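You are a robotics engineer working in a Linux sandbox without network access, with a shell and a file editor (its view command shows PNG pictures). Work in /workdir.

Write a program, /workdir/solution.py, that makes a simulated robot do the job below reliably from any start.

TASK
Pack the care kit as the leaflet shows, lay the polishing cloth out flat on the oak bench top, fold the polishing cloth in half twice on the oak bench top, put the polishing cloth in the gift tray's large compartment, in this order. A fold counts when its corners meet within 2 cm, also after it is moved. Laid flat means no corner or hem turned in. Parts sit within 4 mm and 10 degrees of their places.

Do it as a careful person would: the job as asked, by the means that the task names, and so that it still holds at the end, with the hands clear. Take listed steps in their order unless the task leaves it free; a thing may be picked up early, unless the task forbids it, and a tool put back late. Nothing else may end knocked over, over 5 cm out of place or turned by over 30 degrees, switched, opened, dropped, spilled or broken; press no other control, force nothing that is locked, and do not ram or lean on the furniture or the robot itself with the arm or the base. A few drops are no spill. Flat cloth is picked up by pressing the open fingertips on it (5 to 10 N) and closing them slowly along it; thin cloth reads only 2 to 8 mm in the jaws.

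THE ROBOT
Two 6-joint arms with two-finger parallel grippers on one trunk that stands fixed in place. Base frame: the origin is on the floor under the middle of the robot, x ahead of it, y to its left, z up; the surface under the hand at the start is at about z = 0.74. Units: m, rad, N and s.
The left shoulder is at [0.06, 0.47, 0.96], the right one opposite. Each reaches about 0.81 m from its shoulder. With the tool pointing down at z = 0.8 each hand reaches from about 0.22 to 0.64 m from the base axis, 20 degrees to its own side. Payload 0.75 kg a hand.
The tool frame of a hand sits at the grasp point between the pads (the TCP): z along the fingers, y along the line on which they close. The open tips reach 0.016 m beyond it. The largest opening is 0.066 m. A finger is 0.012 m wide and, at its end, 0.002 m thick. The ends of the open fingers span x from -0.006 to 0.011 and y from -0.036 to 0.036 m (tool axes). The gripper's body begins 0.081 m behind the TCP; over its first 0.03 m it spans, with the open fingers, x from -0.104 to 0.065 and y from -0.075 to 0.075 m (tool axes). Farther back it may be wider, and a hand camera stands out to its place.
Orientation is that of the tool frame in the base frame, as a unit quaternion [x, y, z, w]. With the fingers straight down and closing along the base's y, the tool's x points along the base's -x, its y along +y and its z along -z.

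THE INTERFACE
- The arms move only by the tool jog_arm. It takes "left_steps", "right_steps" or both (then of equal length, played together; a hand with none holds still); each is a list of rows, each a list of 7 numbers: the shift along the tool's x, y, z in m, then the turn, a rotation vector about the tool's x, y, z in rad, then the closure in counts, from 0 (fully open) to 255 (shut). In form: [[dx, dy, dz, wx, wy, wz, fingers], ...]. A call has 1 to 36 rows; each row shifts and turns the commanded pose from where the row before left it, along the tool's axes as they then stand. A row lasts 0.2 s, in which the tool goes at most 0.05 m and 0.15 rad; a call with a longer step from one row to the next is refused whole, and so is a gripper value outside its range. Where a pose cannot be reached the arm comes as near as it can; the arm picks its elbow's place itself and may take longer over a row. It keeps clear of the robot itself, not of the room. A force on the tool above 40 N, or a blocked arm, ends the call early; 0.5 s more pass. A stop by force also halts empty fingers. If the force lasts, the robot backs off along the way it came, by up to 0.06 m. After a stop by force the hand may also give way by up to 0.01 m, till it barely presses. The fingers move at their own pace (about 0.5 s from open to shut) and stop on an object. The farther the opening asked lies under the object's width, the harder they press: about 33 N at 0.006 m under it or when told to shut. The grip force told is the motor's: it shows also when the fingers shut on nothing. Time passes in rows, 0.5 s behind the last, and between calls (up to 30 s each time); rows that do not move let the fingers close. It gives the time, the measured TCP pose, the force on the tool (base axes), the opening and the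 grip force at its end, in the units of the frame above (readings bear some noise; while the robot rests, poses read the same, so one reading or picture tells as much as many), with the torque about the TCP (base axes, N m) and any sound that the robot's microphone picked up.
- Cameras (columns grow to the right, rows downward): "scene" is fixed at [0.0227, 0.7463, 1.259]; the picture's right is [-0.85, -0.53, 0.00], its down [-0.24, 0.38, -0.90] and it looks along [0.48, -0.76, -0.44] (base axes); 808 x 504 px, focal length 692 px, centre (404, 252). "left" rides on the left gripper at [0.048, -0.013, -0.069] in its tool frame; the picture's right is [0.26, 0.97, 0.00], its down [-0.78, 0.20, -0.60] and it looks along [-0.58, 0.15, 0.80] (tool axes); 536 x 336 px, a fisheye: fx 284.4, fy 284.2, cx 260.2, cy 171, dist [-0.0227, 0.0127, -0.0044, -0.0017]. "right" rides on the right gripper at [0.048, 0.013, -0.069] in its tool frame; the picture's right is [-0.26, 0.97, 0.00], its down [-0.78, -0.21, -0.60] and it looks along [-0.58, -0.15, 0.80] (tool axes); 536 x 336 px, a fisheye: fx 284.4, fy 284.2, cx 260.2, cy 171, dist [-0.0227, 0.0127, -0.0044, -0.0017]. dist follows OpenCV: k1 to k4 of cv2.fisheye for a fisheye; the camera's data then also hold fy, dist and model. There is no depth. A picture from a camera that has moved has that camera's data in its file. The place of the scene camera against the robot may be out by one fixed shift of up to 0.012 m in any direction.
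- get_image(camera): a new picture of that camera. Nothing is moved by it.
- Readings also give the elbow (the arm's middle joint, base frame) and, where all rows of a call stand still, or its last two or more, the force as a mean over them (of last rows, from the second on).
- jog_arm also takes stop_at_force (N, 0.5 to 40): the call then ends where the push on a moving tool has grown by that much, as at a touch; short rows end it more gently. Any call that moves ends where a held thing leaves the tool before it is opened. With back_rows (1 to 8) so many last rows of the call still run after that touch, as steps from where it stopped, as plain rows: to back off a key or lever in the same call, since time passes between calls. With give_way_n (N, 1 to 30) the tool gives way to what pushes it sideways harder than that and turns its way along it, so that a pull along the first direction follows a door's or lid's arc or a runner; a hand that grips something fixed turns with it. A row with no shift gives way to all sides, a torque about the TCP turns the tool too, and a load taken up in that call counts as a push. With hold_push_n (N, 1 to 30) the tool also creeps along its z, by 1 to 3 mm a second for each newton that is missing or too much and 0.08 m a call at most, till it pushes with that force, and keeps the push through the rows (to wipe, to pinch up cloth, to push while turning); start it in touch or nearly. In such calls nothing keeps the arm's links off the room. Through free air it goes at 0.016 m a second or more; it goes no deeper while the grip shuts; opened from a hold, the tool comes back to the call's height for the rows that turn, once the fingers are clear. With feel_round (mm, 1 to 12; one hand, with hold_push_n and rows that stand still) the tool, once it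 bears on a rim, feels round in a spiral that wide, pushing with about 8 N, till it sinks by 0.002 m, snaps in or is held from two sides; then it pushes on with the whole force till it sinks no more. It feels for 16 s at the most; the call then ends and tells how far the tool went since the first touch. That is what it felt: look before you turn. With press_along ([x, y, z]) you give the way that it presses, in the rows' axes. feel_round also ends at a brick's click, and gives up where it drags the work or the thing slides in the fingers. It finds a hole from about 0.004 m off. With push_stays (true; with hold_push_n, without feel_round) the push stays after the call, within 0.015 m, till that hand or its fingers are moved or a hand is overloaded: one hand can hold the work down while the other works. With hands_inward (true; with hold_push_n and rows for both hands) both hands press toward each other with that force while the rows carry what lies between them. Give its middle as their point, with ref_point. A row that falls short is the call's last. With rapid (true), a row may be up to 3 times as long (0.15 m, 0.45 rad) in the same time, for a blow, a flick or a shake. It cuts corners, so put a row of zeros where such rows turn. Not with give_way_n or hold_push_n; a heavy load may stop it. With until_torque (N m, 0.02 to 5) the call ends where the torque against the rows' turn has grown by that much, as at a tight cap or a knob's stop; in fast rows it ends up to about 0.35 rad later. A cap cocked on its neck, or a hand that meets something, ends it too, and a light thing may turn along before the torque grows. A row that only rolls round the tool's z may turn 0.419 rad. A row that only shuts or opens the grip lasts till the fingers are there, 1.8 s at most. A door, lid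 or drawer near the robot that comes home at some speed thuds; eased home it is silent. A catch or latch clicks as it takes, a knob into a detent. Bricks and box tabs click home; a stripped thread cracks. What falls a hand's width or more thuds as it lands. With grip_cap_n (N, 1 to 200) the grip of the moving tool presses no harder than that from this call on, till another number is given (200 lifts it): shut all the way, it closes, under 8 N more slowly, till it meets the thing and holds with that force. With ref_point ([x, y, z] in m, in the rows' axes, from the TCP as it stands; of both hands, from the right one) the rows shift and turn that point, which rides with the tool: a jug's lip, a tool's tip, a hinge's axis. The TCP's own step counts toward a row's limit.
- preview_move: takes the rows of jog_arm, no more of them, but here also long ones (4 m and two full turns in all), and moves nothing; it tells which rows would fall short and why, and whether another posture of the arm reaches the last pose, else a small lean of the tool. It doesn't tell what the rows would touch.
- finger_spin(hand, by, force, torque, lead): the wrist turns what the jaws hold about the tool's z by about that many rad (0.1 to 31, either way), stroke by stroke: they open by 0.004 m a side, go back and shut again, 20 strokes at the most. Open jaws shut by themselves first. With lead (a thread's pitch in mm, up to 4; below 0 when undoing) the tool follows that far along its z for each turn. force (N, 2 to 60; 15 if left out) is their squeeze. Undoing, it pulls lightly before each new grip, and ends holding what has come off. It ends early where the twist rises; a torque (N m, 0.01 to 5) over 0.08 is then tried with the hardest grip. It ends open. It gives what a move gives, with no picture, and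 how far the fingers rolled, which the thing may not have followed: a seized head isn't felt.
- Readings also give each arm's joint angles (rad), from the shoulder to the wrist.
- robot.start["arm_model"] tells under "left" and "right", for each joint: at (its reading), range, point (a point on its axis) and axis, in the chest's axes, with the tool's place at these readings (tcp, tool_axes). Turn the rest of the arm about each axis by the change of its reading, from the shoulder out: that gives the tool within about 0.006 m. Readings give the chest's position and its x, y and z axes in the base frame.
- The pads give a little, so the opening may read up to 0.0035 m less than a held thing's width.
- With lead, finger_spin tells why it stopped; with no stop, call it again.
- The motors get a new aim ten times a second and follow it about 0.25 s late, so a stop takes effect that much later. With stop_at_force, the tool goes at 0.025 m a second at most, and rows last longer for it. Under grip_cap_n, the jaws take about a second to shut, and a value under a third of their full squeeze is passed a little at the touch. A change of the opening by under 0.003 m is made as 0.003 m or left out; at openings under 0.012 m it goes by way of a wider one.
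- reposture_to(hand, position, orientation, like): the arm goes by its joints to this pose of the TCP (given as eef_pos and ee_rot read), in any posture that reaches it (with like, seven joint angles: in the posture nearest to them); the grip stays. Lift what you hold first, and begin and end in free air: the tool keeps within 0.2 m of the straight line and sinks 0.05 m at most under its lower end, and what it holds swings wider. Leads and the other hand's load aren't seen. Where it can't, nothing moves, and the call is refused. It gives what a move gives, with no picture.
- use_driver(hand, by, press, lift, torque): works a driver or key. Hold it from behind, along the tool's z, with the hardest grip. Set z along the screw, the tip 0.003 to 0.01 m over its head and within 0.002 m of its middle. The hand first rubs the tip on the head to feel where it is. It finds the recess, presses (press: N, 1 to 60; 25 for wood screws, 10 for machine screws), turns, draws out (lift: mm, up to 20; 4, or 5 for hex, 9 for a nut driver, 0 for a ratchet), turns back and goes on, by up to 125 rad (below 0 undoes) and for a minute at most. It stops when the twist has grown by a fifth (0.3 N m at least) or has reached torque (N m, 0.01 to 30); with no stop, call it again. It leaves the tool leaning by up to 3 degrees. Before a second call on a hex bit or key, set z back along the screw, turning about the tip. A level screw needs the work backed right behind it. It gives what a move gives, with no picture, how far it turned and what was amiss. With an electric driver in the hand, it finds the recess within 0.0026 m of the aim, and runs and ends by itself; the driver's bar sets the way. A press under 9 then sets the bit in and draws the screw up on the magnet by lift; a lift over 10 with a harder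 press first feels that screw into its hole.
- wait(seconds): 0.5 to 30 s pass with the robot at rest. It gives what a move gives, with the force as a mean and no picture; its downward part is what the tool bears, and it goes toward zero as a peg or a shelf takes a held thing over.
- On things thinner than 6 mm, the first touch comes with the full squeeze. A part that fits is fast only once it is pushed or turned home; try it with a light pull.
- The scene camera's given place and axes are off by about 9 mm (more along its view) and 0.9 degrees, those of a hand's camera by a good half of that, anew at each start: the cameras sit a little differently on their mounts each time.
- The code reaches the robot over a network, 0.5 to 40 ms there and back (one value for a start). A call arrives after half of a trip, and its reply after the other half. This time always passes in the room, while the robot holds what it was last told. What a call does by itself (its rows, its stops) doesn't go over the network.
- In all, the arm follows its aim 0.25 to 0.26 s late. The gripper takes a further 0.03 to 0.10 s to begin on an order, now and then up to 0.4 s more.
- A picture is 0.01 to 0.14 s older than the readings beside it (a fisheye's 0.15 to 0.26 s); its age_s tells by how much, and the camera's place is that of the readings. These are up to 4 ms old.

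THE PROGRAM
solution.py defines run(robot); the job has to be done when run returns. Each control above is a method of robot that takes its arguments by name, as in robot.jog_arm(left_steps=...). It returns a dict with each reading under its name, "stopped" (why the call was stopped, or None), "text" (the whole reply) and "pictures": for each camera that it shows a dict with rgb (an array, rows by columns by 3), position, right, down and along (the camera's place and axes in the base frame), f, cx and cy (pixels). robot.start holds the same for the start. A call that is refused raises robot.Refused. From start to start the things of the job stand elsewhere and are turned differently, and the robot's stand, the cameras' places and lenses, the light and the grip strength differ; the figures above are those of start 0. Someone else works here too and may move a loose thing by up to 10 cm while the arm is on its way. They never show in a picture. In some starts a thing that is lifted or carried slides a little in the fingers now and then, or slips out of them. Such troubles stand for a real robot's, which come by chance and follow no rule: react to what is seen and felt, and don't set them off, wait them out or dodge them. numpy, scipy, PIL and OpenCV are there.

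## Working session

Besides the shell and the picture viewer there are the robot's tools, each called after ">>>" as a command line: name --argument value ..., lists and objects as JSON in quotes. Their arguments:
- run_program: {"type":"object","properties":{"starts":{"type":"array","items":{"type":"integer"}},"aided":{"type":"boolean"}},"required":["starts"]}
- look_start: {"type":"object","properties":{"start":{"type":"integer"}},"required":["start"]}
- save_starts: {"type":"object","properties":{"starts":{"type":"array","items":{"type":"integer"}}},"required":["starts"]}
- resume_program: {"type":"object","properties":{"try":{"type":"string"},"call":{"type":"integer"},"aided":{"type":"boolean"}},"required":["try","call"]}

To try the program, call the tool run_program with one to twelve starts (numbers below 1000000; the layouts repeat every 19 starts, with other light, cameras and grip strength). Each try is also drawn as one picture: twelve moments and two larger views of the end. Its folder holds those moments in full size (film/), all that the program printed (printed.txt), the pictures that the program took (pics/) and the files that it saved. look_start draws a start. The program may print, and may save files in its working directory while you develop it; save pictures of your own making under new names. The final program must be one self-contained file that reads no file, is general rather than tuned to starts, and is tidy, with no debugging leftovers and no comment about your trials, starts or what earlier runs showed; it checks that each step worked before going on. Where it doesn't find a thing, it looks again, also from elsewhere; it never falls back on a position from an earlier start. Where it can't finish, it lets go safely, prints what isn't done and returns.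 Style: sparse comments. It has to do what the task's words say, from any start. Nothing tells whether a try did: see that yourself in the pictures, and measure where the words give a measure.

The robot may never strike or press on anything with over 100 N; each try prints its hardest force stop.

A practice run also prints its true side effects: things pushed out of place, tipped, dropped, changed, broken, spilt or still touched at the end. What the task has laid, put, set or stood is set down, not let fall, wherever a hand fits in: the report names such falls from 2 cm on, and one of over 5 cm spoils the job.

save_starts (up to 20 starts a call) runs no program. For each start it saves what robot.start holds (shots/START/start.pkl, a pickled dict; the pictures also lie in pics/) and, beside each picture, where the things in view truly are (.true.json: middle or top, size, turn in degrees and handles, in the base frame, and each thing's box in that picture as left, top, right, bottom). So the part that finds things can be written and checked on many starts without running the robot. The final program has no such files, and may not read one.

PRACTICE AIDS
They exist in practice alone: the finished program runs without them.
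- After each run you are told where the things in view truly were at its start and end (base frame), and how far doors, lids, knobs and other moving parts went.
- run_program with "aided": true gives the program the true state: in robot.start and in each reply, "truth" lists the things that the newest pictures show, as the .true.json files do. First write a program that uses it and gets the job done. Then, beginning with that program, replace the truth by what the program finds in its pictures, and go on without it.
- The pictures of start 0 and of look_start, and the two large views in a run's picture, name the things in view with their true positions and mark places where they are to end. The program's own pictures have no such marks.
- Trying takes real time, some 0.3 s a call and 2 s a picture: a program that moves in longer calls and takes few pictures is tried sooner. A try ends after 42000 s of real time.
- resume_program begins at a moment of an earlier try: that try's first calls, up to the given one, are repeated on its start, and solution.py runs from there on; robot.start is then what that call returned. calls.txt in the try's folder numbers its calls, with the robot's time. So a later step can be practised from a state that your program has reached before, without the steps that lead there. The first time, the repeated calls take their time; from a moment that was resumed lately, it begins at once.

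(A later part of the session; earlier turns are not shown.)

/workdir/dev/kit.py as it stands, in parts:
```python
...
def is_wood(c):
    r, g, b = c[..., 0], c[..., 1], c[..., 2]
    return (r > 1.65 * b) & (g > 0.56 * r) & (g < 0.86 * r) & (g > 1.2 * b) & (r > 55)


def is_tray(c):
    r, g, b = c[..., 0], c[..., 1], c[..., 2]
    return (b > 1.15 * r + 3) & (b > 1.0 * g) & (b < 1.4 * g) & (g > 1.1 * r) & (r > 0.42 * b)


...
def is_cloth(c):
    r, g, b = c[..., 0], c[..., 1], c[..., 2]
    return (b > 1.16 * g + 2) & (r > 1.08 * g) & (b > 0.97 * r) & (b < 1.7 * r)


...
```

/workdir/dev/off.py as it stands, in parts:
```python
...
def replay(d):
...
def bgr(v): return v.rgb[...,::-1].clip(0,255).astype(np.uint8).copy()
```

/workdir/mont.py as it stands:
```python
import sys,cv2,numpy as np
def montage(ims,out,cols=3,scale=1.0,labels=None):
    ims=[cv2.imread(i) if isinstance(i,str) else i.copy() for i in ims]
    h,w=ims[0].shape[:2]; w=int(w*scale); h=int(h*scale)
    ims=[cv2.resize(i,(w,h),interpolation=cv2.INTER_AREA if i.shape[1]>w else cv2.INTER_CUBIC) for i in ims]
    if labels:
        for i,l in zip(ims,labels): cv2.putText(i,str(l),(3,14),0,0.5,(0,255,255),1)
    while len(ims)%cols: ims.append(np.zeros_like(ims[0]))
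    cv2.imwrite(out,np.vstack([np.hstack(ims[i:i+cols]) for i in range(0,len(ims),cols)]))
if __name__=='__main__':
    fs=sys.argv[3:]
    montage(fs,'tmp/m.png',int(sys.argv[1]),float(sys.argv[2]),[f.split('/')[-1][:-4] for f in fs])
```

View /workdir/tmp/m.png

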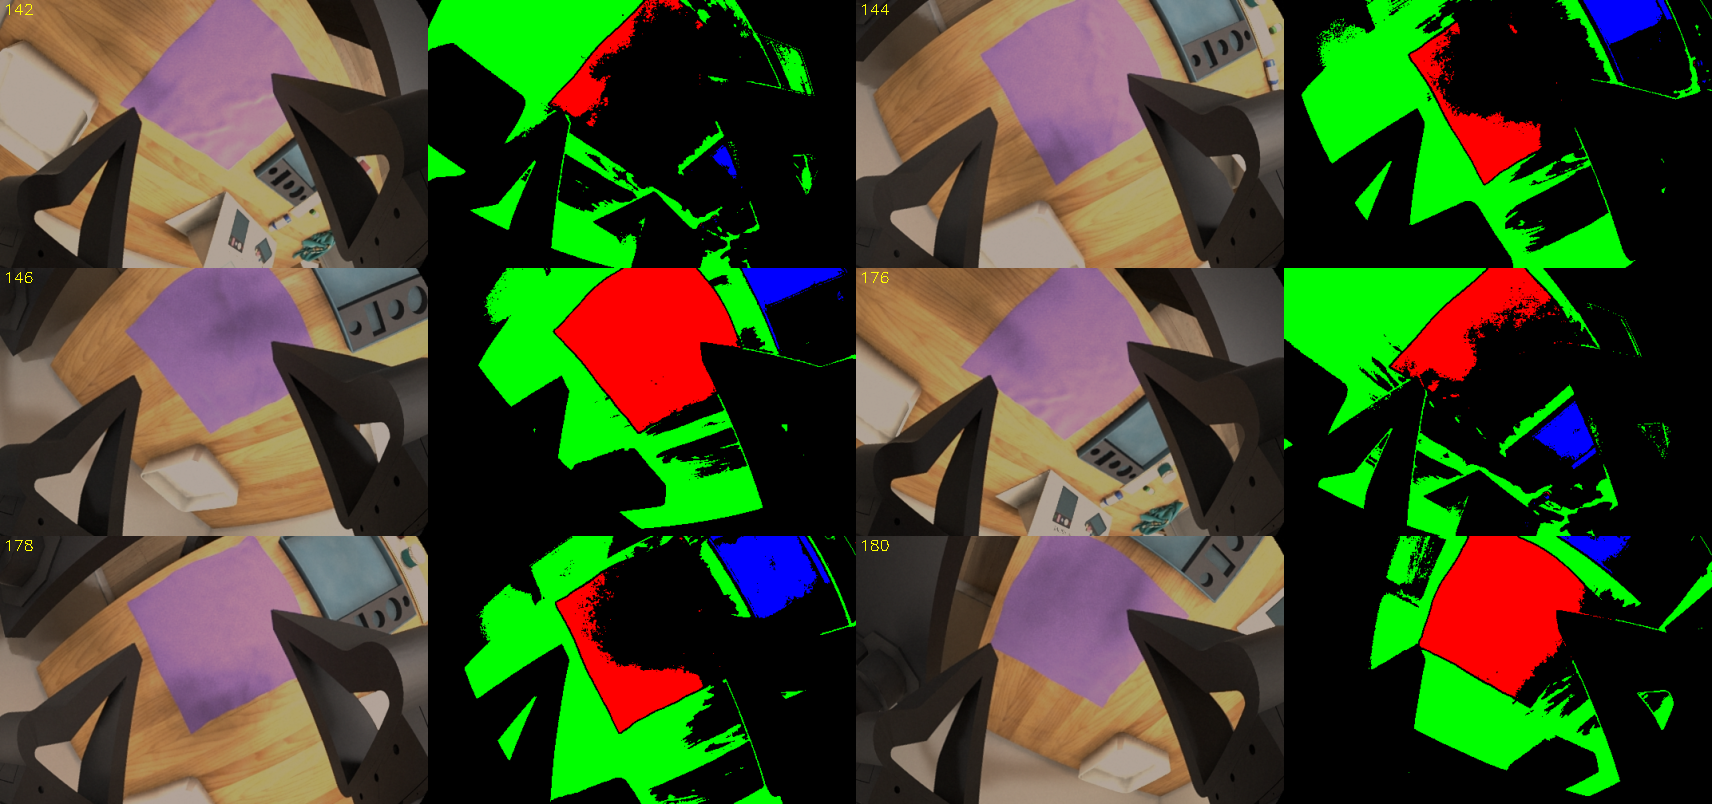

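```bash
cd /workdir; ls src; wc -l src/*; grep -n "def is_\|def gains\|def chroma" src/*
```

```text
__pycache__
a_geom.py
b_view.py
c_arm.py
d_rig.py
e_tray.py
f_survey.py
g_bench.py
h_parts.py
i_packer.py
k_outline.py
l_folder.py
m_folds.py
n_job.py
      0 src/__pycache__
    157 src/a_geom.py
    198 src/b_view.py
    168 src/c_arm.py
    164 src/d_rig.py
    202 src/e_tray.py
     90 src/f_survey.py
     94 src/g_bench.py
    179 src/h_parts.py
    351 src/i_packer.py
    192 src/k_outline.py
    472 src/l_folder.py
    232 src/m_folds.py
     55 src/n_job.py
   2554 total
src/b_view.py:42:def is_wood(c):
src/b_view.py:47:def is_tray(c):
src/b_view.py:87:    def gains(self, before):
src/f_survey.py:3:def is_cloth(c):
src/f_survey.py:8:def is_pale(c):
src/k_outline.py:113:    def is_hem(self, a, b):wc: src/__pycache__: Is a directory
grep: src/__pycache__: Is a directory
```

```bash
cd /workdir; cat src/b_view.py; cat dev/n22.py
```

```text
class Lens:
    """Maps between pixels and directions in a camera's axes."""

    def __init__(self, picture):
        self.f = np.array([picture["f"], picture.get("fy", picture["f"])], float)
        self.centre = np.array([picture["cx"], picture["cy"]], float)
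        self.dist = np.array(picture["dist"], float) if picture.get("model") == "fisheye" else None
        self.shape = np.shape(picture["rgb"])[:2]
        self.grid = self.rays(np.dstack(np.meshgrid(np.arange(self.shape[1]), np.arange(self.shape[0]))))

    def stretch(self, theta):
        t, k = np.minimum(theta, 1.3) ** 2, self.dist
        return 1 + t * (k[0] + t * (k[1] + t * (k[2] + t * k[3])))

    def pixels(self, points):
        if self.dist is None:
            return points[..., :2] / np.maximum(points[..., 2:], 1e-3) * self.f + self.centre
        r = np.maximum(np.hypot(points[..., 0], points[..., 1]), 1e-9)
        theta = np.arctan2(r, points[..., 2])
        return points[..., :2] * (theta * self.stretch(theta) / r)[..., None] * self.f + self.centre

    def rays(self, pixels):
        m = (np.asarray(pixels, float) - self.centre) / self.f
        r = np.maximum(np.linalg.norm(m, axis=-1, keepdims=True), 1e-9)
        theta = np.arctan(r) if self.dist is None else r
        if self.dist is not None:
            for _ in range(6):
                theta = r / self.stretch(theta)
        return np.concatenate([m / r * np.sin(theta), np.cos(theta)], -1)


def sample(image, uv, mode=cv2.INTER_LINEAR):
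    """The image's values at any array of pixel places."""
    flat = np.asarray(uv, np.float32).reshape(-1, 2)
    padded = np.vstack([flat, np.zeros((1024 - len(flat) % 1024, 2), np.float32)])
    values = cv2.remap(image, padded.reshape(-1, 1024, 2), None, mode)
    return values.reshape((-1,) + image.shape[2:])[:len(flat)].reshape(np.shape(uv)[:-1] + image.shape[2:])


def is_wood(c):
    r, g, b = c[..., 0], c[..., 1], c[..., 2]
    return (r > 1.65 * b) & (g > 0.56 * r) & (g < 0.86 * r) & (g > 1.2 * b) & (r > 55)


def is_tray(c):
    r, g, b = c[..., 0], c[..., 1], c[..., 2]
    return (b > 1.15 * r + 3) & (b > 1.0 * g) & (b < 1.4 * g) & (g > 1.1 * r) & (r > 0.42 * b)


def finger_section(width, side, depth):
    """The corners of a finger's cross-section at a depth from its tip, in tool axes."""
    near, far = 0.0084 + 0.208 * depth, -0.0013 - 0.345 * depth
    inner, outer = width / 2 - 0.0004 + 0.095 * depth, width / 2 + 0.0013 + 0.4 * depth
    return np.array([[x, side * y, TIP - depth] for x in (near, far) for y in (inner, outer)])


def finger_edges(width):
    """Points, directions and outward normals along the fingers' outline as their camera sees it."""
    rows = []
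    for side in (-1, 1):
        tip, back = finger_section(width, side, 0.0), finger_section(width, side, 0.03)
        for a, b, out, count in ((tip[1], back[1], [1, side, 0], 14), (tip[2], back[2], [-0.3, -side, 0], 14),
                                 (tip[0], tip[2], [0, -side, 0.3], 6)):
            rows += [(a + (b - a) * t, b - a, out) for t in np.linspace(0.12, 0.88, count)]
    return tuple(np.array(rows, float).transpose(1, 0, 2))


class View:
    """A picture with the best known pose of the camera that took it."""

    def __init__(self, picture, lens, arm=None):
        self.lens, self.arm = lens, arm
        self.rgb = np.asarray(picture["rgb"], np.float32)
        if arm is None:
            self.c = np.array(picture["position"], float)
            self.R = np.column_stack([picture[k] for k in ("right", "down", "along")])
            self.rgb = self.rgb * self.gains(np.ones(3, np.float32))
            self.clear = np.ones(lens.shape, np.uint8)
        else:
            self.q, self.width = arm.q.copy(), arm.width
            arm.gains = self.gains(arm.gains)
            self.rgb = self.rgb * arm.gains
            self.update()

    def gains(self, before):
        """Channel gains that give the bench its usual colour."""
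        coarse = self.rgb[::4, ::4]
        wood = coarse[is_wood(coarse * before) & (coarse[..., 0] > 90)]
        if len(wood) < 400:
            return before
        level = np.percentile(wood[:, 0], 70)
        return (np.array([175, 125, 76]) / np.median(wood / wood[:, :1], 0) / level).astype(np.float32)

    def update(self):
        self.c, self.R = self.arm.camera(self.q)
        self.clear = self.arm.clear_pixels(self.width)

    def pixels(self, points, pose=None):
        c, R = pose or (self.c, self.R)
        return self.lens.pixels((np.asarray(points) - c) @ R)

    def rays(self, uv):
        return self.lens.rays(uv) @ self.R.T

    def on_plane(self, uv, z):
        d = self.rays(uv)
        return self.c + d * ((z - self.c[2]) / np.minimum(d[..., 2:], -0.02))

    def sees(self, points, screens=()):
        """Which points are in the picture, and hidden neither by the fingers nor by the given solids."""
        seen = sample(self.clear, self.pixels(points), cv2.INTER_NEAREST) > 0
        if screens:
            sight = points[:, None] + unit(self.c - points)[:, None] * np.geomspace(0.003, 0.12, 24)[:, None]
            for solid in screens:
                seen &= solid.gaps(sight.reshape(-1, 3)).reshape(sight.shape[:2]).min(1) > 0
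        return seen

    def normals(self, points, along, outward, pose=None):
        uv = self.pixels(points, pose)
        t = unit(self.pixels(points + 1e-4 * unit(along), pose) - uv)
        n = np.stack([-t[..., 1], t[..., 0]], -1)
        out = self.pixels(points + 1e-4 * unit(outward), pose) - uv
        return uv, n * np.sign((out * n).sum(-1, keepdims=True))

    def find_edges(self, uv, n, reach, level, accept, clear=None):
        """Looks along each normal for a change of colour that `level` rates highly; gives which were found, and where."""
        steps = np.arange(-reach - 3, reach + 3.1, 0.5)
        places = uv[:, None] + n[:, None] * steps[:, None]
        colours = sample(self.rgb, places, cv2.INTER_CUBIC)
        free = sample(self.clear if clear is None else clear, places, cv2.INTER_NEAREST) > 0
        rise, steps = level(colours[:, 8:-4] - colours[:, 4:-8]), steps[6:-6]
        good = accept(colours[:, 1:-11], colours[:, 11:-1], rise) & free[:, 1:-11] & free[:, 11:-1]
        good &= (rise >= np.roll(rise, 1, 1)) & (rise > np.roll(rise, -1, 1))
        good[:, [0, -1]] = False
        k = np.argmax(good * rise * np.exp(-(steps / reach) ** 2), 1).clip(1, len(steps) - 2)
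        i = np.arange(len(k))
        a, b, c = rise[i, k - 1], rise[i, k], rise[i, k + 1]
        shift = steps[k] + 0.25 * (a - c) / np.minimum(a - 2 * b + c, -1e-3)
        return good[i, k], uv + n * shift[:, None]


def fit_motion(views, matches, about, spread, scale):
    """The shift and the turn about a place that best bring model points onto the edges found for them."""
    slopes, misses = [], []
    for view, (points, uv, n) in zip(views, matches):
        here = view.pixels(points)
        slope = np.column_stack([((view.pixels(points + step) - here) * n).sum(1) / 1e-4 for step in 1e-4 * np.eye(3)])
        slopes.append(np.hstack([slope, np.cross(points - about, slope)]) * spread)
        misses.append(((uv - here) * n).sum(1))
    J, r, x = np.vstack(slopes), np.concatenate(misses), np.zeros(6)
    for widen in (4, 3, 2, 1.5, 1, 1, 1):
        weighted = J.T / ((widen * scale) ** 2 + (r - J @ x) ** 2)
        x = np.linalg.solve(weighted @ J + np.eye(6), weighted @ r)
    return x * spread


class Plan:
    """A grid over part of the bench, to lay pictures out on."""

    def __init__(self, low, high, cell):
        self.low, self.cell = np.array(low, float), cell
        self.xy = np.dstack(np.meshgrid(*[np.arange(a, b, cell) for a, b in zip(low, high)]))
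        self.shape = self.xy.shape[:2]

    def lay(self, view, z):
        """A view's colours on the plane at height z, and where it sees that plane."""
        uv = view.pixels(np.dstack([self.xy, np.full(self.shape, z)]))
        return sample(view.rgb, uv), sample(view.clear, uv, cv2.INTER_NEAREST) > 0

    def cells(self, points):
        return (np.asarray(points)[..., :2] - self.low) / self.cell

    def places(self, cells):
        return self.low + np.asarray(cells) * self.cell

    def fill(self, polygon):
        mask = np.zeros(self.shape, np.uint8)
        return cv2.fillPoly(mask, [np.round(self.cells(polygon) * 8).astype(np.int32)], 1, shift=3) > 0


def disc(radius):
    return cv2.getStructuringElement(cv2.MORPH_ELLIPSE, (2 * radius + 1,) * 2)


def morph(mask, operation, radius):
    return cv2.morphologyEx(mask.astype(np.uint8), operation, disc(radius)) > 0


def largest(mask):
    count, labels, stats, _ = cv2.connectedComponentsWithStats(mask.astype(np.uint8))
    return labels == 1 + np.argmax(stats[1:, cv2.CC_STAT_AREA]) if count > 1 else mask > 0


def rectangle(centre, yaw, half):
    signs = np.array([[-1, -1], [1, -1], [1, 1], [-1, 1]])
    return np.asarray(centre)[:2] + (signs * half) @ rz(yaw)[:2, :2].T
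"""n22.py RUN_start:a:b : pictures and class masks"""
from off import *
from s9 import last
ims=[];lab=[]
for spec in sys.argv[1:]:
    d,a,b=spec.split(':'); d='/workdir/runs/'+d.replace('_','_start'); f,off=last(d); L,arms,V=replay(d)
    for x in f.rig.arms: arms[x.side].errors=x.errors
    for v in V:
        if int(a)<v.n<=int(b):
            c=v.rgb; ims+= [bgr(v),(np.dstack([is_tray(c),is_wood(c),is_cloth(c)])*255).astype(np.uint8)]; lab+=[str(v.n),'']
montage(ims,'/workdir/tmp/m.png',4,.8,lab)
```

```bash
cd /workdir; cat src/f_survey.py src/g_bench.py; grep -n "is_cloth\|is_wood\|is_tray\|is_pale" src/*.py
```

```text
def is_cloth(c):
    r, g, b = c[..., 0], c[..., 1], c[..., 2]
    return (b > 1.16 * g + 2) & (r > 1.08 * g) & (b > 0.97 * r) & (b < 1.7 * r)


def is_pale(c):
    return (c.min(-1) > 70) & (c.min(-1) > 0.68 * c.max(-1)) & (c[..., 0] > 0.97 * c[..., 2])


def viewpoint(rig, arm, target, distance, toward, slant, yaw=None, ray=(-0.35, 0.0, 0.94)):
    """Joint angles from which the hand's camera looks at a target, slanted toward a bearing, or nearly so."""
    options = []
    for relax in (0, 0.15, 0.3, 0.45, 0.6, 0.9):
        sight = heading(toward) * math.sin(slant) - UP * math.cos(slant)
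        sight = sight + relax * unit(at(target - arm.chain.shoulder, 0))
        for turn in np.arange(-3, 3.1, 0.25):
            R = swing(downward(turn) @ ray, sight) @ downward(turn)
            q = arm.solve(arm.facing(target, distance, R, ray), R, 0.005)
            if q is not None and abs(q[3]) < 1.4 and q[4] > 0.25:
                options.append((8 * relax + (np.abs(q - arm.goal).max() if yaw is None else 2 * abs(wrap(turn - yaw))), q))
    options.sort(key=lambda option: option[0])
    return next((q for _, q in options if rig.arm_gap(arm, q, OPEN) > 0.025 and rig.apart(arm, q) > 0.025), None)


def inspect(rig, arm, target, distance, ways):
    """Pictures of a target from those of the given bearings and slants that the arm can manage."""
    views = []
    for way in ways:
        with contextlib.suppress(Trouble):
            rig.go(arm, viewpoint(rig, arm, target, distance, *way), OPEN, alone=False, still=1)
            views.append(rig.look(arm))
    return views


def sweep(rig, ahead):
    """Pictures of the whole bench from high up."""
    views = []
    for aside, leans in ((0.2, (-0.12, 0.25, 0.6)), (0.46, (0.6, 0.25, -0.12))):
        for lean in leans:
            tracks = {}
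            for arm in rig.arms:
                R = downward(0, lean)
                tracks[arm] = [arm.solve(np.array([ahead, aside * arm.outward, 1.27]) + arm.chain.hand * R[:, 2], R)]
            rig.follow(tracks, opening=OPEN, still=1)
            views += [rig.look(arm) for arm in rig.arms]
    return views


def find_tray(rig, tray, arm, views=()):
    """Brings the tray's place up to date, from the given views or else from new ones."""
    for distance in (0.0, 0.3, 0.42):
        if distance:
            views = inspect(rig, arm, at(tray.place, Tray.TOP), distance, ((-1.2 * arm.outward, 0.5), (-0.3 * arm.outward, 0.4)))
        if views and tray.follow(views):
            rig.room["tray"] = tray.solids()
            return
    raise Trouble("the gift tray is nowhere to be seen")


def survey(rig):
    """Finds the tray and calibrates the arms on it; gives the tray and all the pictures taken."""
    views, tray = [], None
    for ahead in (0.32, 0.38):
        views += sweep(rig, ahead)
        fingers = {arm: match_fingers(arm, [v for v in views if v.arm is arm]) for arm in rig.arms}
        for view in views:
            view.update()
        tray = Tray.find(views)
        if tray:
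            break
    else:
        raise Trouble("the gift tray was not found")
    rig.room["unseen"] = [Solid(at(tray.place, BENCH_Z), np.eye(3), (1, 1, 0.09))]
    close = []
    for arm in rig.arms:
        s = arm.outward
        for distance, toward, slant, yaw in ((0.36, 0, 0.35, 0), (0.25, 0, 0.5, -0.3), (0.26, -1.2, 0.6, -1.2),
                                             (0.33, -1.2, 0.2, -1.7), (0.26, 0.5, 0.45, 0.6)):
            rig.go(arm, viewpoint(rig, arm, at(tray.place, Tray.TOP), distance, toward * s, slant, yaw * s), still=1)
            close.append(rig.look(arm))
        rig.park(arm)
    calibrate(tray, close, fingers, (25, 12))
    fits = calibrate(tray, close + views, fingers, (6, 3))
    if np.median(fits[:len(close)]) < 0.6:
        raise Trouble("the gift tray's edges were not found")
    del rig.room["unseen"]
    rig.room["tray"] = tray.solids()
    return tray, close + views


def mosaic(plan, views, z, measure):
    """The mean of a measure of colour over all views of the plane at height z."""
    total, count = np.zeros((2, *plan.shape), np.float32)
    for view in views:
        colours, seen = plan.lay(view, z)
        total += seen * measure(colours)
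        count += seen
    return total / np.maximum(count, 1)


def fit_box(plan, image, half, filled=True):
    """The place and yaw at which a rectangle, or its rim alone, best matches an image, and how well."""
    size = math.ceil((norm(half) + 0.02) / plan.cell)
    grid = plan.cell * np.dstack(np.meshgrid(*[np.arange(-size, size + 1)] * 2))

    def fit(yaw):
        gap = (np.abs(grid @ rz(yaw)[:2, :2]) - half).max(-1) / plan.cell
        body, rim = np.clip(0.5 - gap, 0, 1), np.clip(1 - np.abs(gap) / (3 if filled else 1.5), 0, 1)
        kernel = (body / body.sum() / 2 + rim * (2 * body - 1) / rim.sum()) if filled else rim / rim.sum()
        score = cv2.filter2D(image.astype(np.float32), -1, kernel.astype(np.float32), borderType=cv2.BORDER_CONSTANT)
        k = np.unravel_index(np.argmax(score), score.shape)
        return float(score[k]), yaw, tuple(plan.xy[k])
    rough = max(fit(yaw) for yaw in np.arange(-math.pi / 2, math.pi / 2, 0.06))[1]
    score, yaw, place = max(fit(rough + turn) for turn in np.arange(-0.05, 0.051, 0.01))
    return at(place, 0), yaw, score


class Bench:
    """The bench's edges and what stands on it besides the kit."""
    PLAN = Plan((0.1, -0.95), (1.15, 0.95), 0.004)
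    LEAFLET, BOARD = np.array([0.0965, 0.21, 0.1325]), np.array([0.15, 0.0375, 0.004])

    def __init__(self, views, tray):
        plan = self.PLAN
        wood = mosaic(plan, views, BENCH_Z, is_wood)
        lit = mosaic(plan, views, BENCH_Z, lambda c: is_wood(c) & (c[..., 0] > 125))
        x, y = plan.xy[0, :, 0], plan.xy[:, 0, 1]
        self.front = self.ends(x, lit.mean(0), tray.footprint(0.015)[:, 0])[0]
        self.back = self.ends(x, np.percentile(wood, 85, axis=0), tray.footprint()[:, 0])[1]
        right, left = self.ends(y, wood[:, x > self.front].mean(1), tray.footprint(0.2)[:, 1])
        self.sides = {-1: right, 1: left}
        self.solids = {"walls": [Solid((0.7, y + side * 0.1, 1), np.eye(3), (1, 0.1, 1)) for side, y in self.sides.items()]}
        covered = (wood < 0.2) & plan.fill([(self.front, right), (self.back, right), (self.back, left), (self.front, left)])
        covered &= ~plan.fill(tray.footprint(0.004))
        place, yaw, score = fit_box(plan, covered * (1 - 0.3 * x), self.LEAFLET[:2] - (0.02, 0))
        if score > 0.4:
            place += 0.02 * heading(yaw)
            lean = math.atan2(self.LEAFLET[0], self.LEAFLET[2])
            self.solids["leaflet"] = [
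                Solid(at(place, BENCH_Z + self.LEAFLET[2]), rz(yaw) @ ry(lean), (0.003, 0.213, norm(self.LEAFLET[::2]))),
                Solid(at(place + 0.06 * heading(yaw), BENCH_Z), rz(yaw), (0.05, 0.213, self.LEAFLET[2]))]
            covered &= ~plan.fill(rectangle(place + 0.2 * heading(yaw), yaw, self.LEAFLET[:2] + (0.205, 0.06)))
        bulky = morph(morph(covered, cv2.MORPH_CLOSE, 2), cv2.MORPH_OPEN, 16)
        raised = mosaic(plan, views, BENCH_Z + 2 * self.BOARD[2], is_wood) < 0.3
        place, yaw, score = fit_box(plan, raised & morph(covered & ~bulky, cv2.MORPH_DILATE, 3), self.BOARD[:2] - 0.004)
        if score > 0.5:
            self.solids["board"] = [Solid(at(place, BENCH_Z + self.BOARD[2]), rz(yaw), self.BOARD)]
        count, labels = cv2.connectedComponents(bulky.astype(np.uint8))
        cloth, self.solids["clutter"] = mosaic(plan, views, BENCH_Z, is_cloth), []
        for k in range(1, count):
            if cloth[labels == k].mean() < 0.1:
                middle, size, degrees = cv2.minAreaRect((plan.xy[labels == k] * 1000).astype(np.float32))
                self.solids["clutter"].append(Solid(at(np.array(middle) / 1000, BENCH_Z), rz(math.radians(degrees)),
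                                                    (size[0] / 2000 + 0.03, size[1] / 2000 + 0.03, 0.08)))

    @staticmethod
    def ends(places, wood, within):
        """Where the wood begins and ends on either side of a stretch."""
        rise = ndimage.gaussian_filter1d(wood, 1, order=1)
        return places[np.argmax(rise * (places < within.min()))], places[np.argmin(rise * (places > within.max()))]


class Basket:
    """The basket that holds the cloth at first."""
    RIM, HEIGHT = np.array([0.093, 0.098]), 0.06

    def __init__(self, place, yaw):
        self.place, self.yaw = place, yaw

    @classmethod
    def find(cls, views, near, facing=0.0):
        plan = Plan(near[:2] - 0.25, near[:2] + 0.25, 0.002)
        light = mosaic(plan, views, BENCH_Z + cls.HEIGHT - 0.001, lambda c: c[..., 2])
        ridge = light - cv2.morphologyEx(light, cv2.MORPH_OPEN, disc(3))
        place, yaw, score = fit_box(plan, np.minimum(ridge / 15, 1), cls.RIM, filled=False)
        return cls(place, facing + wrap(4 * (yaw - facing)) / 4) if score > 0.45 else None

    def footprint(self, margin=0.0):
        return rectangle(self.place, self.yaw, self.RIM + margin)

    def solids(self):
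        return walls(self.place, self.yaw, self.RIM + 0.003, self.HEIGHT, 0.007)
src/b_view.py:42:def is_wood(c):
src/b_view.py:47:def is_tray(c):
src/b_view.py:90:        wood = coarse[is_wood(coarse * before) & (coarse[..., 0] > 90)]
src/e_tray.py:64:            blue += free & is_tray(colours)
src/e_tray.py:65:            wood += free & is_wood(colours)
src/e_tray.py:66:            other += free & ~is_tray(colours) & ~is_wood(colours) & (colours.max(-1) < 110)
src/e_tray.py:93:            (rise > 18) & (a[..., 2] > 0.9 * a[..., 0]) & (a[..., 0] < 110) & is_wood(b)))
src/f_survey.py:3:def is_cloth(c):
src/f_survey.py:8:def is_pale(c):
src/g_bench.py:37:        wood = mosaic(plan, views, BENCH_Z, is_wood)
src/g_bench.py:38:        lit = mosaic(plan, views, BENCH_Z, lambda c: is_wood(c) & (c[..., 0] > 125))
src/g_bench.py:56:        raised = mosaic(plan, views, BENCH_Z + 2 * self.BOARD[2], is_wood) < 0.3
src/g_bench.py:61:        cloth, self.solids["clutter"] = mosaic(plan, views, BENCH_Z, is_cloth), []
src/h_parts.py:110:            return np.where(painted[:, None], hue(a) & (rise > 7), is_pale(a) & (rise > 12) & (reach < 7)) & ~hue(b)
src/k_outline.py:7:    points = plan.xy[morph(seen & is_cloth(colours), cv2.MORPH_OPEN, 1)]
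src/k_outline.py:46:        return seen & is_cloth(colours), seen & (is_wood(colours) | is_tray(colours)), seen
```

```bash
cd /workdir; cat src/k_outline.py; cat dev/off.py; cat dev/s9.py | head -40
```

```text
def cloth_tip(view, place, way):
    """The cloth's outermost point near a place in a close picture, or that place if the picture shows none."""
    plan = Plan(place[:2] - 0.035, place[:2] + 0.035, 0.001)
    colours, seen = plan.lay(view, BENCH_Z + 0.002)
    points = plan.xy[morph(seen & is_cloth(colours), cv2.MORPH_OPEN, 1)]
    tip = at(points[np.argmax(points @ way[:2])], 0) if len(points) else place
    return tip if norm(tip - place) < 0.02 and view.sees(at(tip + 0.004 * way, BENCH_Z)) else place


class Corner:
    """A point of the cloth's outline that may be one of its own corners."""

    def __init__(self, outline, index):
        def along(a, b):
            return outline.points[(index + np.arange(a, b, np.sign(b))) % len(outline.points)]

        def blur(a, b):
            return sample(outline.blur, outline.PLAN.cells(along(a, b))).mean()
        self.index, self.place, self.spoke = index, outline.points[index], outline.points[index] - outline.centre
        self.legs = [unit(along(12 * s, 22 * s).mean(0) - along(2 * s, 9 * s).mean(0)) for s in (1, -1)]
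        self.angle, self.blur = angle(*self.legs), blur(-5, 5) + 0.23 * max(blur(3, 25), blur(-3, -25))

    def chance(self, tail):
        """Own corners tend to be square, to lie flat, to stand far out and to trail behind."""
        odds = math.exp(1.25 * unit(self.spoke) @ tail + 16 * norm(self.spoke) - 2.5 * abs(self.angle - 1.5) - 300 * self.blur - 0.3)
        return odds / (1 + odds)


class Outline:
    """The cloth as seen from above. Where the views disagree on its edge (`blur`), it is off the bench."""
    SIDE = 0.28
    PLAN = Plan((0.1, -0.8), (1.0, 0.8), 0.002)

    def __init__(self, views, z=BENCH_Z + 0.002):
        self.z = z
        cloth, ground, seen = np.any([self.classify(view) for view in views], 0)
        self.blur = cv2.distanceTransform(morph(cloth, cv2.MORPH_CLOSE, 2).astype(np.uint8), cv2.DIST_L2, 3) * self.PLAN.cell
        self.trace(cloth & ~ground)
        self.hidden = self.PLAN.xy[morph(self.mask, cv2.MORPH_DILATE, 2) & ~seen]

    def classify(self, view):
        colours, seen = self.PLAN.lay(view, self.z)
        seen &= np.linalg.norm(self.PLAN.xy - view.c[:2], axis=-1) < 1.6 * (view.c[2] - self.z)
        return seen & is_cloth(colours), seen & (is_wood(colours) | is_tray(colours)), seen

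    def trace(self, mask):
        mask = largest(morph(morph(mask, cv2.MORPH_CLOSE, 2), cv2.MORPH_OPEN, 1))
        self.mask = ndimage.binary_fill_holes(mask)
        self.share, self.corners = self.mask.sum() * (self.PLAN.cell / self.SIDE) ** 2, []
        if self.share < 0.04:
            return
        self.centre = at(self.PLAN.xy[self.mask].mean(0), 0)
        ring = cv2.findContours(self.mask.astype(np.uint8), cv2.RETR_EXTERNAL, cv2.CHAIN_APPROX_NONE)[0][0][:, 0]
        ring = ndimage.gaussian_filter1d(self.PLAN.places(ring), 0.8, axis=0, mode="wrap")
        run = np.r_[0, np.cumsum(np.linalg.norm(np.diff(ring, axis=0), axis=1))]
        marks = np.arange(0, run[-1], self.PLAN.cell)
        self.points = np.column_stack([np.interp(marks, run, ring[:, 0]), np.interp(marks, run, ring[:, 1]), 0 * marks])
        before, after = unit(self.points - np.roll(self.points, 12, 0)), unit(np.roll(self.points, -12, 0) - self.points)
        bend = np.arctan2(np.cross(before, after)[:, 2], (before * after).sum(1))
        bend *= np.sign(bend.sum())
        peaks = (bend > 0.65) & (bend == ndimage.maximum_filter1d(bend, 25, mode="wrap"))
        self.corners = [Corner(self, i) for i in np.flatnonzero(peaks)]

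    def refresh(self, view):
        """Takes a close picture's word for what it shows; tells whether the cloth is still where it was."""
        cloth, ground, _ = self.classify(view)
        changed = (cloth & ~self.mask) | (ground & self.mask)
        self.trace(cloth | (self.mask & ~ground))
        return self.share >= 0.04 and not morph(changed, cv2.MORPH_OPEN, 9).any()

    def extreme(self, direction):
        return self.points[np.argmax(self.points @ direction)]

    def inside(self, margin):
        """Places on the cloth that keep a margin from its edge, or as much of one as there is."""
        depth = cv2.distanceTransform(self.mask.astype(np.uint8), cv2.DIST_L2, 5) * self.PLAN.cell
        places = self.PLAN.xy[depth >= min(margin, 0.7 * depth.max())]
        return np.column_stack([places, np.zeros(len(places))])

    def covers(self, place):
        return sample(self.mask.astype(np.float32), self.PLAN.cells(place)) > 0.5

    def overlap(self, thing):
        return self.mask[self.PLAN.fill(thing.footprint())].mean()

    def hem(self, place, outward):
        """Where the cloth ends on the line through a place."""
        line = at(place, 0) + np.arange(-0.08, 0.08, 0.001)[:, None] * outward
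        inside = self.covers(line)
        if not inside.any():
            raise Trouble("the cloth's hem is not where it was")
        return line[inside][-1]

    def corner(self, a, b):
        """Where the edges that face two directions meet."""
        tip = self.extreme(a + b)
        return self.hem(tip - 0.025 * b, a) @ a * a + self.hem(tip - 0.025 * a, b) @ b * b

    def blunt(self, a, b):
        """Whether the corner between two edges lacks its tip."""
        return (self.corner(a, b) - self.extreme(a + b)) @ unit(a + b) > 0.0065

    def beside(self, corner, offset):
        """The place at an offset from a corner, which is followed if it has slid since it was seen."""
        def unlike(other):
            return norm(other.place - corner.place) + 0.04 * sum(map(angle, other.legs, corner.legs))
        limit = 0.06 if self.covers(corner.place + 0.01 * unit(sum(corner.legs))) else 0.13
        corner.place = min((c for c in self.corners if unlike(c) < limit), key=unlike, default=corner).place
        return corner.place + offset

    def is_hem(self, a, b):
        """Whether one whole hem runs straight between two corners."""
        across, (i, j) = np.cross(UP, unit(b.place - a.place)), sorted((a.index, b.index))
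        off = np.abs((self.points - a.place) @ across)
        bulge = min(off[i:j].max(), np.r_[off[j:], off[:i]].max())
        return bulge < 0.025 and 0.19 < norm(b.place - a.place) < 0.295 and min(a.angle, b.angle) > 0.75

    def straight_edge(self, corners):
        """A place well along the longest straight edge that leaves one of the corners, and the way inward there."""
        def run(index, sense):
            line = self.points[(index + sense * np.arange(3, 76)) % len(self.points)]
            count = max(n for n in range(1, len(line)) if np.abs(np.cross(line[:n] - line[0], unit(line[n] - line[0]))).max() < 0.004)
            return line[:count + 1]
        line = max((run(k, sense) for k in [c.index for c in corners] or [0] for sense in (1, -1)), key=len)
        inward = np.cross(UP, unit(line[-1] - line[0]))
        return line[-len(line) // 8], inward * np.sign(inward @ (self.centre - line[-1]))

    def yaw(self):
        return wrap(4 * math.radians(cv2.minAreaRect((self.points[:, :2] * 1000).astype(np.float32))[2])) / 4

    def square(self):
        """The corners that the cloth would have if it lay quite flat."""
        middle, _, degrees = cv2.minAreaRect((self.points[:, :2] * 1000).astype(np.float32))
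        return np.array([at(corner, 0) for corner in rectangle(np.array(middle) / 1000, math.radians(degrees), self.SIDE / 2)])

    def misses(self, places):
        outside = cv2.distanceTransform((~self.mask).astype(np.uint8), cv2.DIST_L2, 5) * self.PLAN.cell
        return sample(outside, self.PLAN.cells(places))

    def shortfall(self):
        """How far the cloth falls short of a full square at worst, and toward which side."""
        rim = np.linspace(self.square(), np.roll(self.square(), 1, 0), 12, endpoint=False).reshape(-1, 3)
        misses = self.misses(rim)
        return misses.max(), unit(rim[np.argmax(misses)] - self.centre)

    def curled(self):
        """Those corners of the full square at which the cloth falls short or stands up."""
        def blur(corner):
            return sample(self.blur, self.PLAN.cells(self.points[np.argsort(np.linalg.norm(self.points - corner, axis=1))[:20]])).max()
        return [corner for corner in self.square() if self.misses(corner) > 0.0145 or blur(corner) > 0.005]

    def flat(self):
        square = sum(c.angle < 1.95 for c in self.corners) == len(self.corners) == 4
        return square and self.share > 0.915 and self.shortfall()[0] < 0.02

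    def folded(self, times, slack=0.0):
        """Whether the cloth has the size and the square shape that one or two even folds give it."""
        sides = np.sort(cv2.minAreaRect((self.points[:, :2] * 1000).astype(np.float32))[1]) / 1000
        usual, filled = (0.145, 0.283) if times == 1 else (0.143, 0.152), self.share * self.SIDE ** 2 / sides.prod()
        return np.abs(sides - usual).max() < 0.016 + slack and filled > 0.86 - 10 * slack

    def even(self, slack=0.0):
        """Whether the once folded cloth has all its edges at full length, which a turned-in corner would shorten."""
        ways = [heading(self.yaw() + k * math.pi / 2) for k in range(6)]
        corners = [self.corner(a, b) for a, b in zip(ways, ways[1:])]
        edges = sorted(abs((q - p) @ way) for p, q, way in zip(corners, corners[1:], ways))
        return edges[0] > 0.1285 - slack and edges[2] > 0.2665 - slack

    def slide(self, views, outward, depth, farthest):
        """Finds how the cloth's end toward `outward` has slid inward; gives the map from old places to new."""
        end = self.points @ outward > self.extreme(outward) @ outward - depth
        normal = np.cross(UP, unit(np.roll(self.points, -3, 0) - np.roll(self.points, 3, 0)))[end][::2]
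        points = self.points[end][::2]
        normal *= np.sign(((points - self.centre) * normal).sum())
        cloth, ground, _ = np.any([self.classify(view) for view in views], 0)
        field, middle = cv2.GaussianBlur(np.where(ground, -1, cloth).astype(np.float32), (0, 0), 2), points.mean(0)

        def fit(turn, shifts):
            inner, outer = (sample(field, self.PLAN.cells((points + s * normal - middle) @ rz(turn).T + middle + shifts[:, None]))
                            for s in (-0.003, 0.005))
            scores = (np.minimum(inner, -outer).clip(0) + inner.clip(None, 0)).sum(1)
            return scores.max(), turn, shifts[np.argmax(scores)]
        turn, shift = 0.0, -farthest / 2 * outward
        for along, aside, sway, step in ((farthest / 2, 0.06, 0.4, 0.004), (0.005, 0.005, 0.035, 0.001)):
            shifts = np.array([shift + a * outward + b * np.cross(UP, outward)
                               for a in np.arange(-along, along, step) for b in np.arange(-aside, aside, step)])
            score, turn, shift = max(fit(turn + t, shifts) for t in np.arange(-sway, sway, 7 * step))
        if score < 6:
            raise Trouble("the cloth's far hem is out of sight")
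        return lambda p: rz(turn) @ (p - middle) + middle + shift
import re,sys,pickle,time,glob,json; sys.path[:0]=['/workdir/dev','/workdir']
from kit import *
from rec import load
from mont import montage
np.set_printoptions(precision=4,suppress=True,linewidth=200)
def replay(d):
    L=load(d); st=L[0][3]
    if 'arm_model' not in st or len(st['pictures'])<3: st=pickle.load(open('/workdir/shots/%d/start.pkl'%int(re.search(r'start(\d+)',d).group(1)),'rb'))
    arms={s:Arm(st,s) for s in('left','right')}; V=[]
    for n,name,kw,r,tag in L:
        if 'left_eef_pos' in r:
            for a in arms.values(): a.read(r)
        if name=='get_image' and kw['camera']!='scene':
            a=arms[kw['camera']]; v=View(r['pictures'][a.side],a.lens,a); v.n=n; v.truth=r.get('truth'); v.tag=tag; V.append(v)
    return L,arms,V
def bgr(v): return v.rgb[...,::-1].clip(0,255).astype(np.uint8).copy()
from off import *
import tracer
from tracer import mm
def last(d):
    c=tracer.U(open(max(glob.glob(d+'/state*.pkl'),key=lambda p:int(re.search(r'state(\d+)',p).group(1))),'rb')).load(); f=c[0]['f']; return getattr(f,'folder',f),c[1]
def corners(r,off):
    t=[t for t in r.get('truth') or [] if t['name']=='polishing cloth']; return (np.array(t[0]['own_corners'])+off-[0,0,.74])*1000 if t else None
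if __name__=='__main__':
  print('per hand: miss at touch (own frame), drift in gather | asym at 2cm, 9cm (x, z), hanging, final')
  for d in sorted(sum((glob.glob('/workdir/runs/%s_*'%r) for r in sys.argv[1:]),[])):
    lines=open(d+'/log.txt').read().split('\n'); g=lambda p:[l for l in lines if p in l and 'RAISED' not in l]
    if not g('first_fold@'): continue
    f,off=last(d); i=lines.index(g('take_midline@')[0]); n1=int(lines[i].split()[0]); n0=int(re.search(r'see@(\d+)',[l for l in lines[:i] if 'see@' in l][-1]).group(1))
    L,arms,V=replay(d)
    for x in f.rig.arms: arms[x.side].errors=x.errors
    vs=[v for v in V if n0<v.n<n1]; [v.update() for v in vs]; o=Outline(vs[:-2]); ahead,out=f.axes(o); [o.refresh(v) for v in vs[-2:]]; T={}; C={}
    for k,name,kw,rep,tag in L:
        if n1-7<=k<=n1+6 and 'left_eef_pos' in rep:
            for x in f.rig.arms: x.read(rep)
            T[k-n1]=[x.tips()*1000 for x in f.rig.arms]; C[k-n1]=corners(rep,off)
    a=C[-5]; q=np.argsort(a[:,0]); n=sorted(q[:2],key=lambda i:-a[i,1]); fa=sorted(q[2:],key=lambda i:-a[i,1]); row=[]
    for j,way in enumerate((-out,out)):
        mid=500*(o.corner(ahead,way)+o.corner(-ahead,way)); A=lambda k:(C[k][fa[j]]+C[k][n[j]]-2*T[k][j])@ahead; Z=lambda k:C[k][n[j],2]-C[k][fa[j],2]
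        row.append([(T[-4][j]-mid)@ahead,(T[-1][j]-T[-4][j])@ahead,(1000*o.hem(mid/1000,way)-T[-4][j])@way,A(0),A(1),Z(1),Z(2),C[6][n[j],1]-C[6][fa[j],1]])
    print(d.split('/')[-1].replace('start','').ljust(8),*[' '.join('%3.0f'%v for v in x)+' |' for x in row])
```

```bash
cd /workdir/dev; cat > n30.py <<'EOF'
"""colour statistics: raw and corrected of wood and cloth"""
from off import *
d='/workdir/runs/187_start213'
L,arms,V=replay(d)
raw={n:r['pictures'][kw['camera']]['rgb'] for n,name,kw,r,tag in L if name=='get_image' and kw['camera']!='scene'}
ims=[];lab=[]
for v in V:
    if 140<v.n<=146 or 174<v.n<=180:
        R=np.asarray(raw[v.n],np.float32); g=(v.rgb.mean((0,1))/R.mean((0,1)))
        print(v.n,v.arm.side,'gains',g,'clipped',(R>=250).mean((0,1)))
        from scipy.cluster.vq import kmeans2
        X=R[v.clear>0][::7]
        c,l=kmeans2(X,8,seed=1,minit='++')
        for k in np.argsort(-np.bincount(l)):
            x=X[l==k]*g
            print('   ',np.round(c[k]),np.round(c[k]*g),'%.2f'%(l==k).mean(),'wood %.2f cloth %.2f tray %.2f'%(is_wood(x).mean(),is_cloth(x).mean(),is_tray(x).mean()))
        ims+=[R[...,::-1].astype(np.uint8),bgr(v)]; lab+=[str(v.n),'']
montage(ims,'/workdir/tmp/m.png',4,.8,lab)
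EOF
python3 n30.py
```

```text
142 right gains [0.6942 0.6425 0.5936] clipped [0.3072 0.1633 0.2149]
    [252. 238. 166.] [175. 153.  98.] 0.22 wood 0.29 cloth 0.00 tray 0.00
    [227. 175. 116.] [158. 113.  69.] 0.21 wood 0.96 cloth 0.00 tray 0.00
    [239. 185. 254.] [166. 119. 151.] 0.21 wood 0.00 cloth 0.12 tray 0.00
    [254. 251. 249.] [176. 161. 148.] 0.15 wood 0.00 cloth 0.00 tray 0.00
    [135. 132. 126.] [94. 85. 75.] 0.08 wood 0.15 cloth 0.00 tray 0.00
    [48. 42. 36.] [34. 27. 21.] 0.05 wood 0.01 cloth 0.00 tray 0.00
    [92. 88. 81.] [64. 57. 48.] 0.04 wood 0.17 cloth 0.00 tray 0.00
    [178. 169. 209.] [124. 109. 124.] 0.03 wood 0.00 cloth 0.39 tray 0.14
144 right gains [0.6944 0.6446 0.6055] clipped [0.2769 0.1147 0.185 ]
    [239. 184. 253.] [166. 119. 153.] 0.23 wood 0.00 cloth 0.19 tray 0.00
    [250. 243. 174.] [174. 156. 105.] 0.18 wood 0.09 cloth 0.00 tray 0.00
    [250. 201. 130.] [174. 130.  79.] 0.15 wood 0.99 cloth 0.00 tray 0.00
    [208. 156. 101.] [144. 101.  61.] 0.15 wood 0.98 cloth 0.00 tray 0.00
    [121. 111.  98.] [84. 71. 59.] 0.08 wood 0.36 cloth 0.00 tray 0.02
    [167. 170. 204.] [116. 109. 123.] 0.08 wood 0.00 cloth 0.31 tray 0.35
    [254. 253. 250.] [176. 163. 151.] 0.07 wood 0.00 cloth 0.00 tray 0.00
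    [57. 52. 48.] [39. 33. 29.] 0.05 wood 0.06 cloth 0.00 tray 0.00
146 right gains [0.6942 0.6495 0.6133] clipped [0.1694 0.06   0.0742]
    [202. 155. 243.] [140. 101. 149.] 0.20 wood 0.00 cloth 0.98 tray 0.00
    [247. 191. 122.] [171. 124.  75.] 0.18 wood 0.99 cloth 0.00 tray 0.00
    [239. 230. 216.] [166. 149. 133.] 0.12 wood 0.00 cloth 0.00 tray 0.00
    [204. 158. 111.] [141. 103.  68.] 0.11 wood 0.78 cloth 0.00 tray 0.00
    [66. 59. 52.] [46. 38. 32.] 0.11 wood 0.24 cloth 0.00 tray 0.01
    [172. 162. 193.] [119. 105. 119.] 0.11 wood 0.00 cloth 0.38 tray 0.23
    [254. 241. 158.] [176. 156.  97.] 0.10 wood 0.30 cloth 0.00 tray 0.00
    [131. 127. 123.] [91. 82. 75.] 0.06 wood 0.11 cloth 0.01 tray 0.02
176 right gains [0.6912 0.6391 0.592 ] clipped [0.2355 0.0969 0.176 ]
    [251. 226. 152.] [173. 144.  90.] 0.25 wood 0.54 cloth 0.00 tray 0.00
    [211. 161. 109.] [146. 103.  64.] 0.16 wood 0.92 cloth 0.00 tray 0.00
    [217. 166. 251.] [150. 106. 148.] 0.14 wood 0.00 cloth 0.60 tray 0.00
    [117. 119. 120.] [81. 76. 71.] 0.14 wood 0.07 cloth 0.00 tray 0.02
    [245. 193. 253.] [170. 124. 150.] 0.09 wood 0.00 cloth 0.00 tray 0.00
    [253. 252. 246.] [175. 161. 146.] 0.09 wood 0.00 cloth 0.00 tray 0.00
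    [53. 48. 43.] [37. 31. 25.] 0.08 wood 0.03 cloth 0.00 tray 0.00
    [160. 175. 204.] [110. 112. 121.] 0.05 wood 0.00 cloth 0.22 tray 0.47
178 right gains [0.6995 0.6414 0.6002] clipped [0.1853 0.0658 0.157 ]
    [236. 182. 117.] [165. 117.  71.] 0.19 wood 0.99 cloth 0.00 tray 0.00
    [250. 237. 167.] [175. 152. 100.] 0.17 wood 0.29 cloth 0.00 tray 0.00
    [223. 170. 252.] [156. 109. 151.] 0.14 wood 0.00 cloth 0.40 tray 0.00
    [248. 200. 253.] [174. 128. 152.] 0.11 wood 0.00 cloth 0.00 tray 0.00
    [51. 48. 46.] [36. 31. 27.] 0.11 wood 0.00 cloth 0.00 tray 0.00
    [164. 187. 217.] [114. 120. 130.] 0.11 wood 0.00 cloth 0.18 tray 0.63
    [158. 136. 124.] [110.  87.  75.] 0.10 wood 0.48 cloth 0.10 tray 0.01
    [99. 90. 79.] [69. 58. 47.] 0.08 wood 0.48 cloth 0.00 tray 0.05
180 right gains [0.6943 0.6412 0.5929] clipped [0.1328 0.0565 0.0679]
    [196. 151. 236.] [136.  97. 140.] 0.25 wood 0.00 cloth 0.89 tray 0.00
    [50. 47. 46.] [35. 30. 27.] 0.15 wood 0.00 cloth 0.00 tray 0.00
    [241. 230. 180.] [167. 147. 107.] 0.14 wood 0.08 cloth 0.00 tray 0.00
    [82. 74. 67.] [57. 48. 40.] 0.13 wood 0.36 cloth 0.00 tray 0.00
    [249. 197. 126.] [173. 126.  75.] 0.12 wood 1.00 cloth 0.00 tray 0.00
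    [207. 163. 119.] [144. 105.  70.] 0.10 wood 0.74 cloth 0.00 tray 0.00
    [132. 140. 144.] [92. 90. 85.] 0.06 wood 0.11 cloth 0.01 tray 0.19
    [253. 246. 247.] [176. 158. 147.] 0.05 wood 0.00 cloth 0.00 tray 0.00
```

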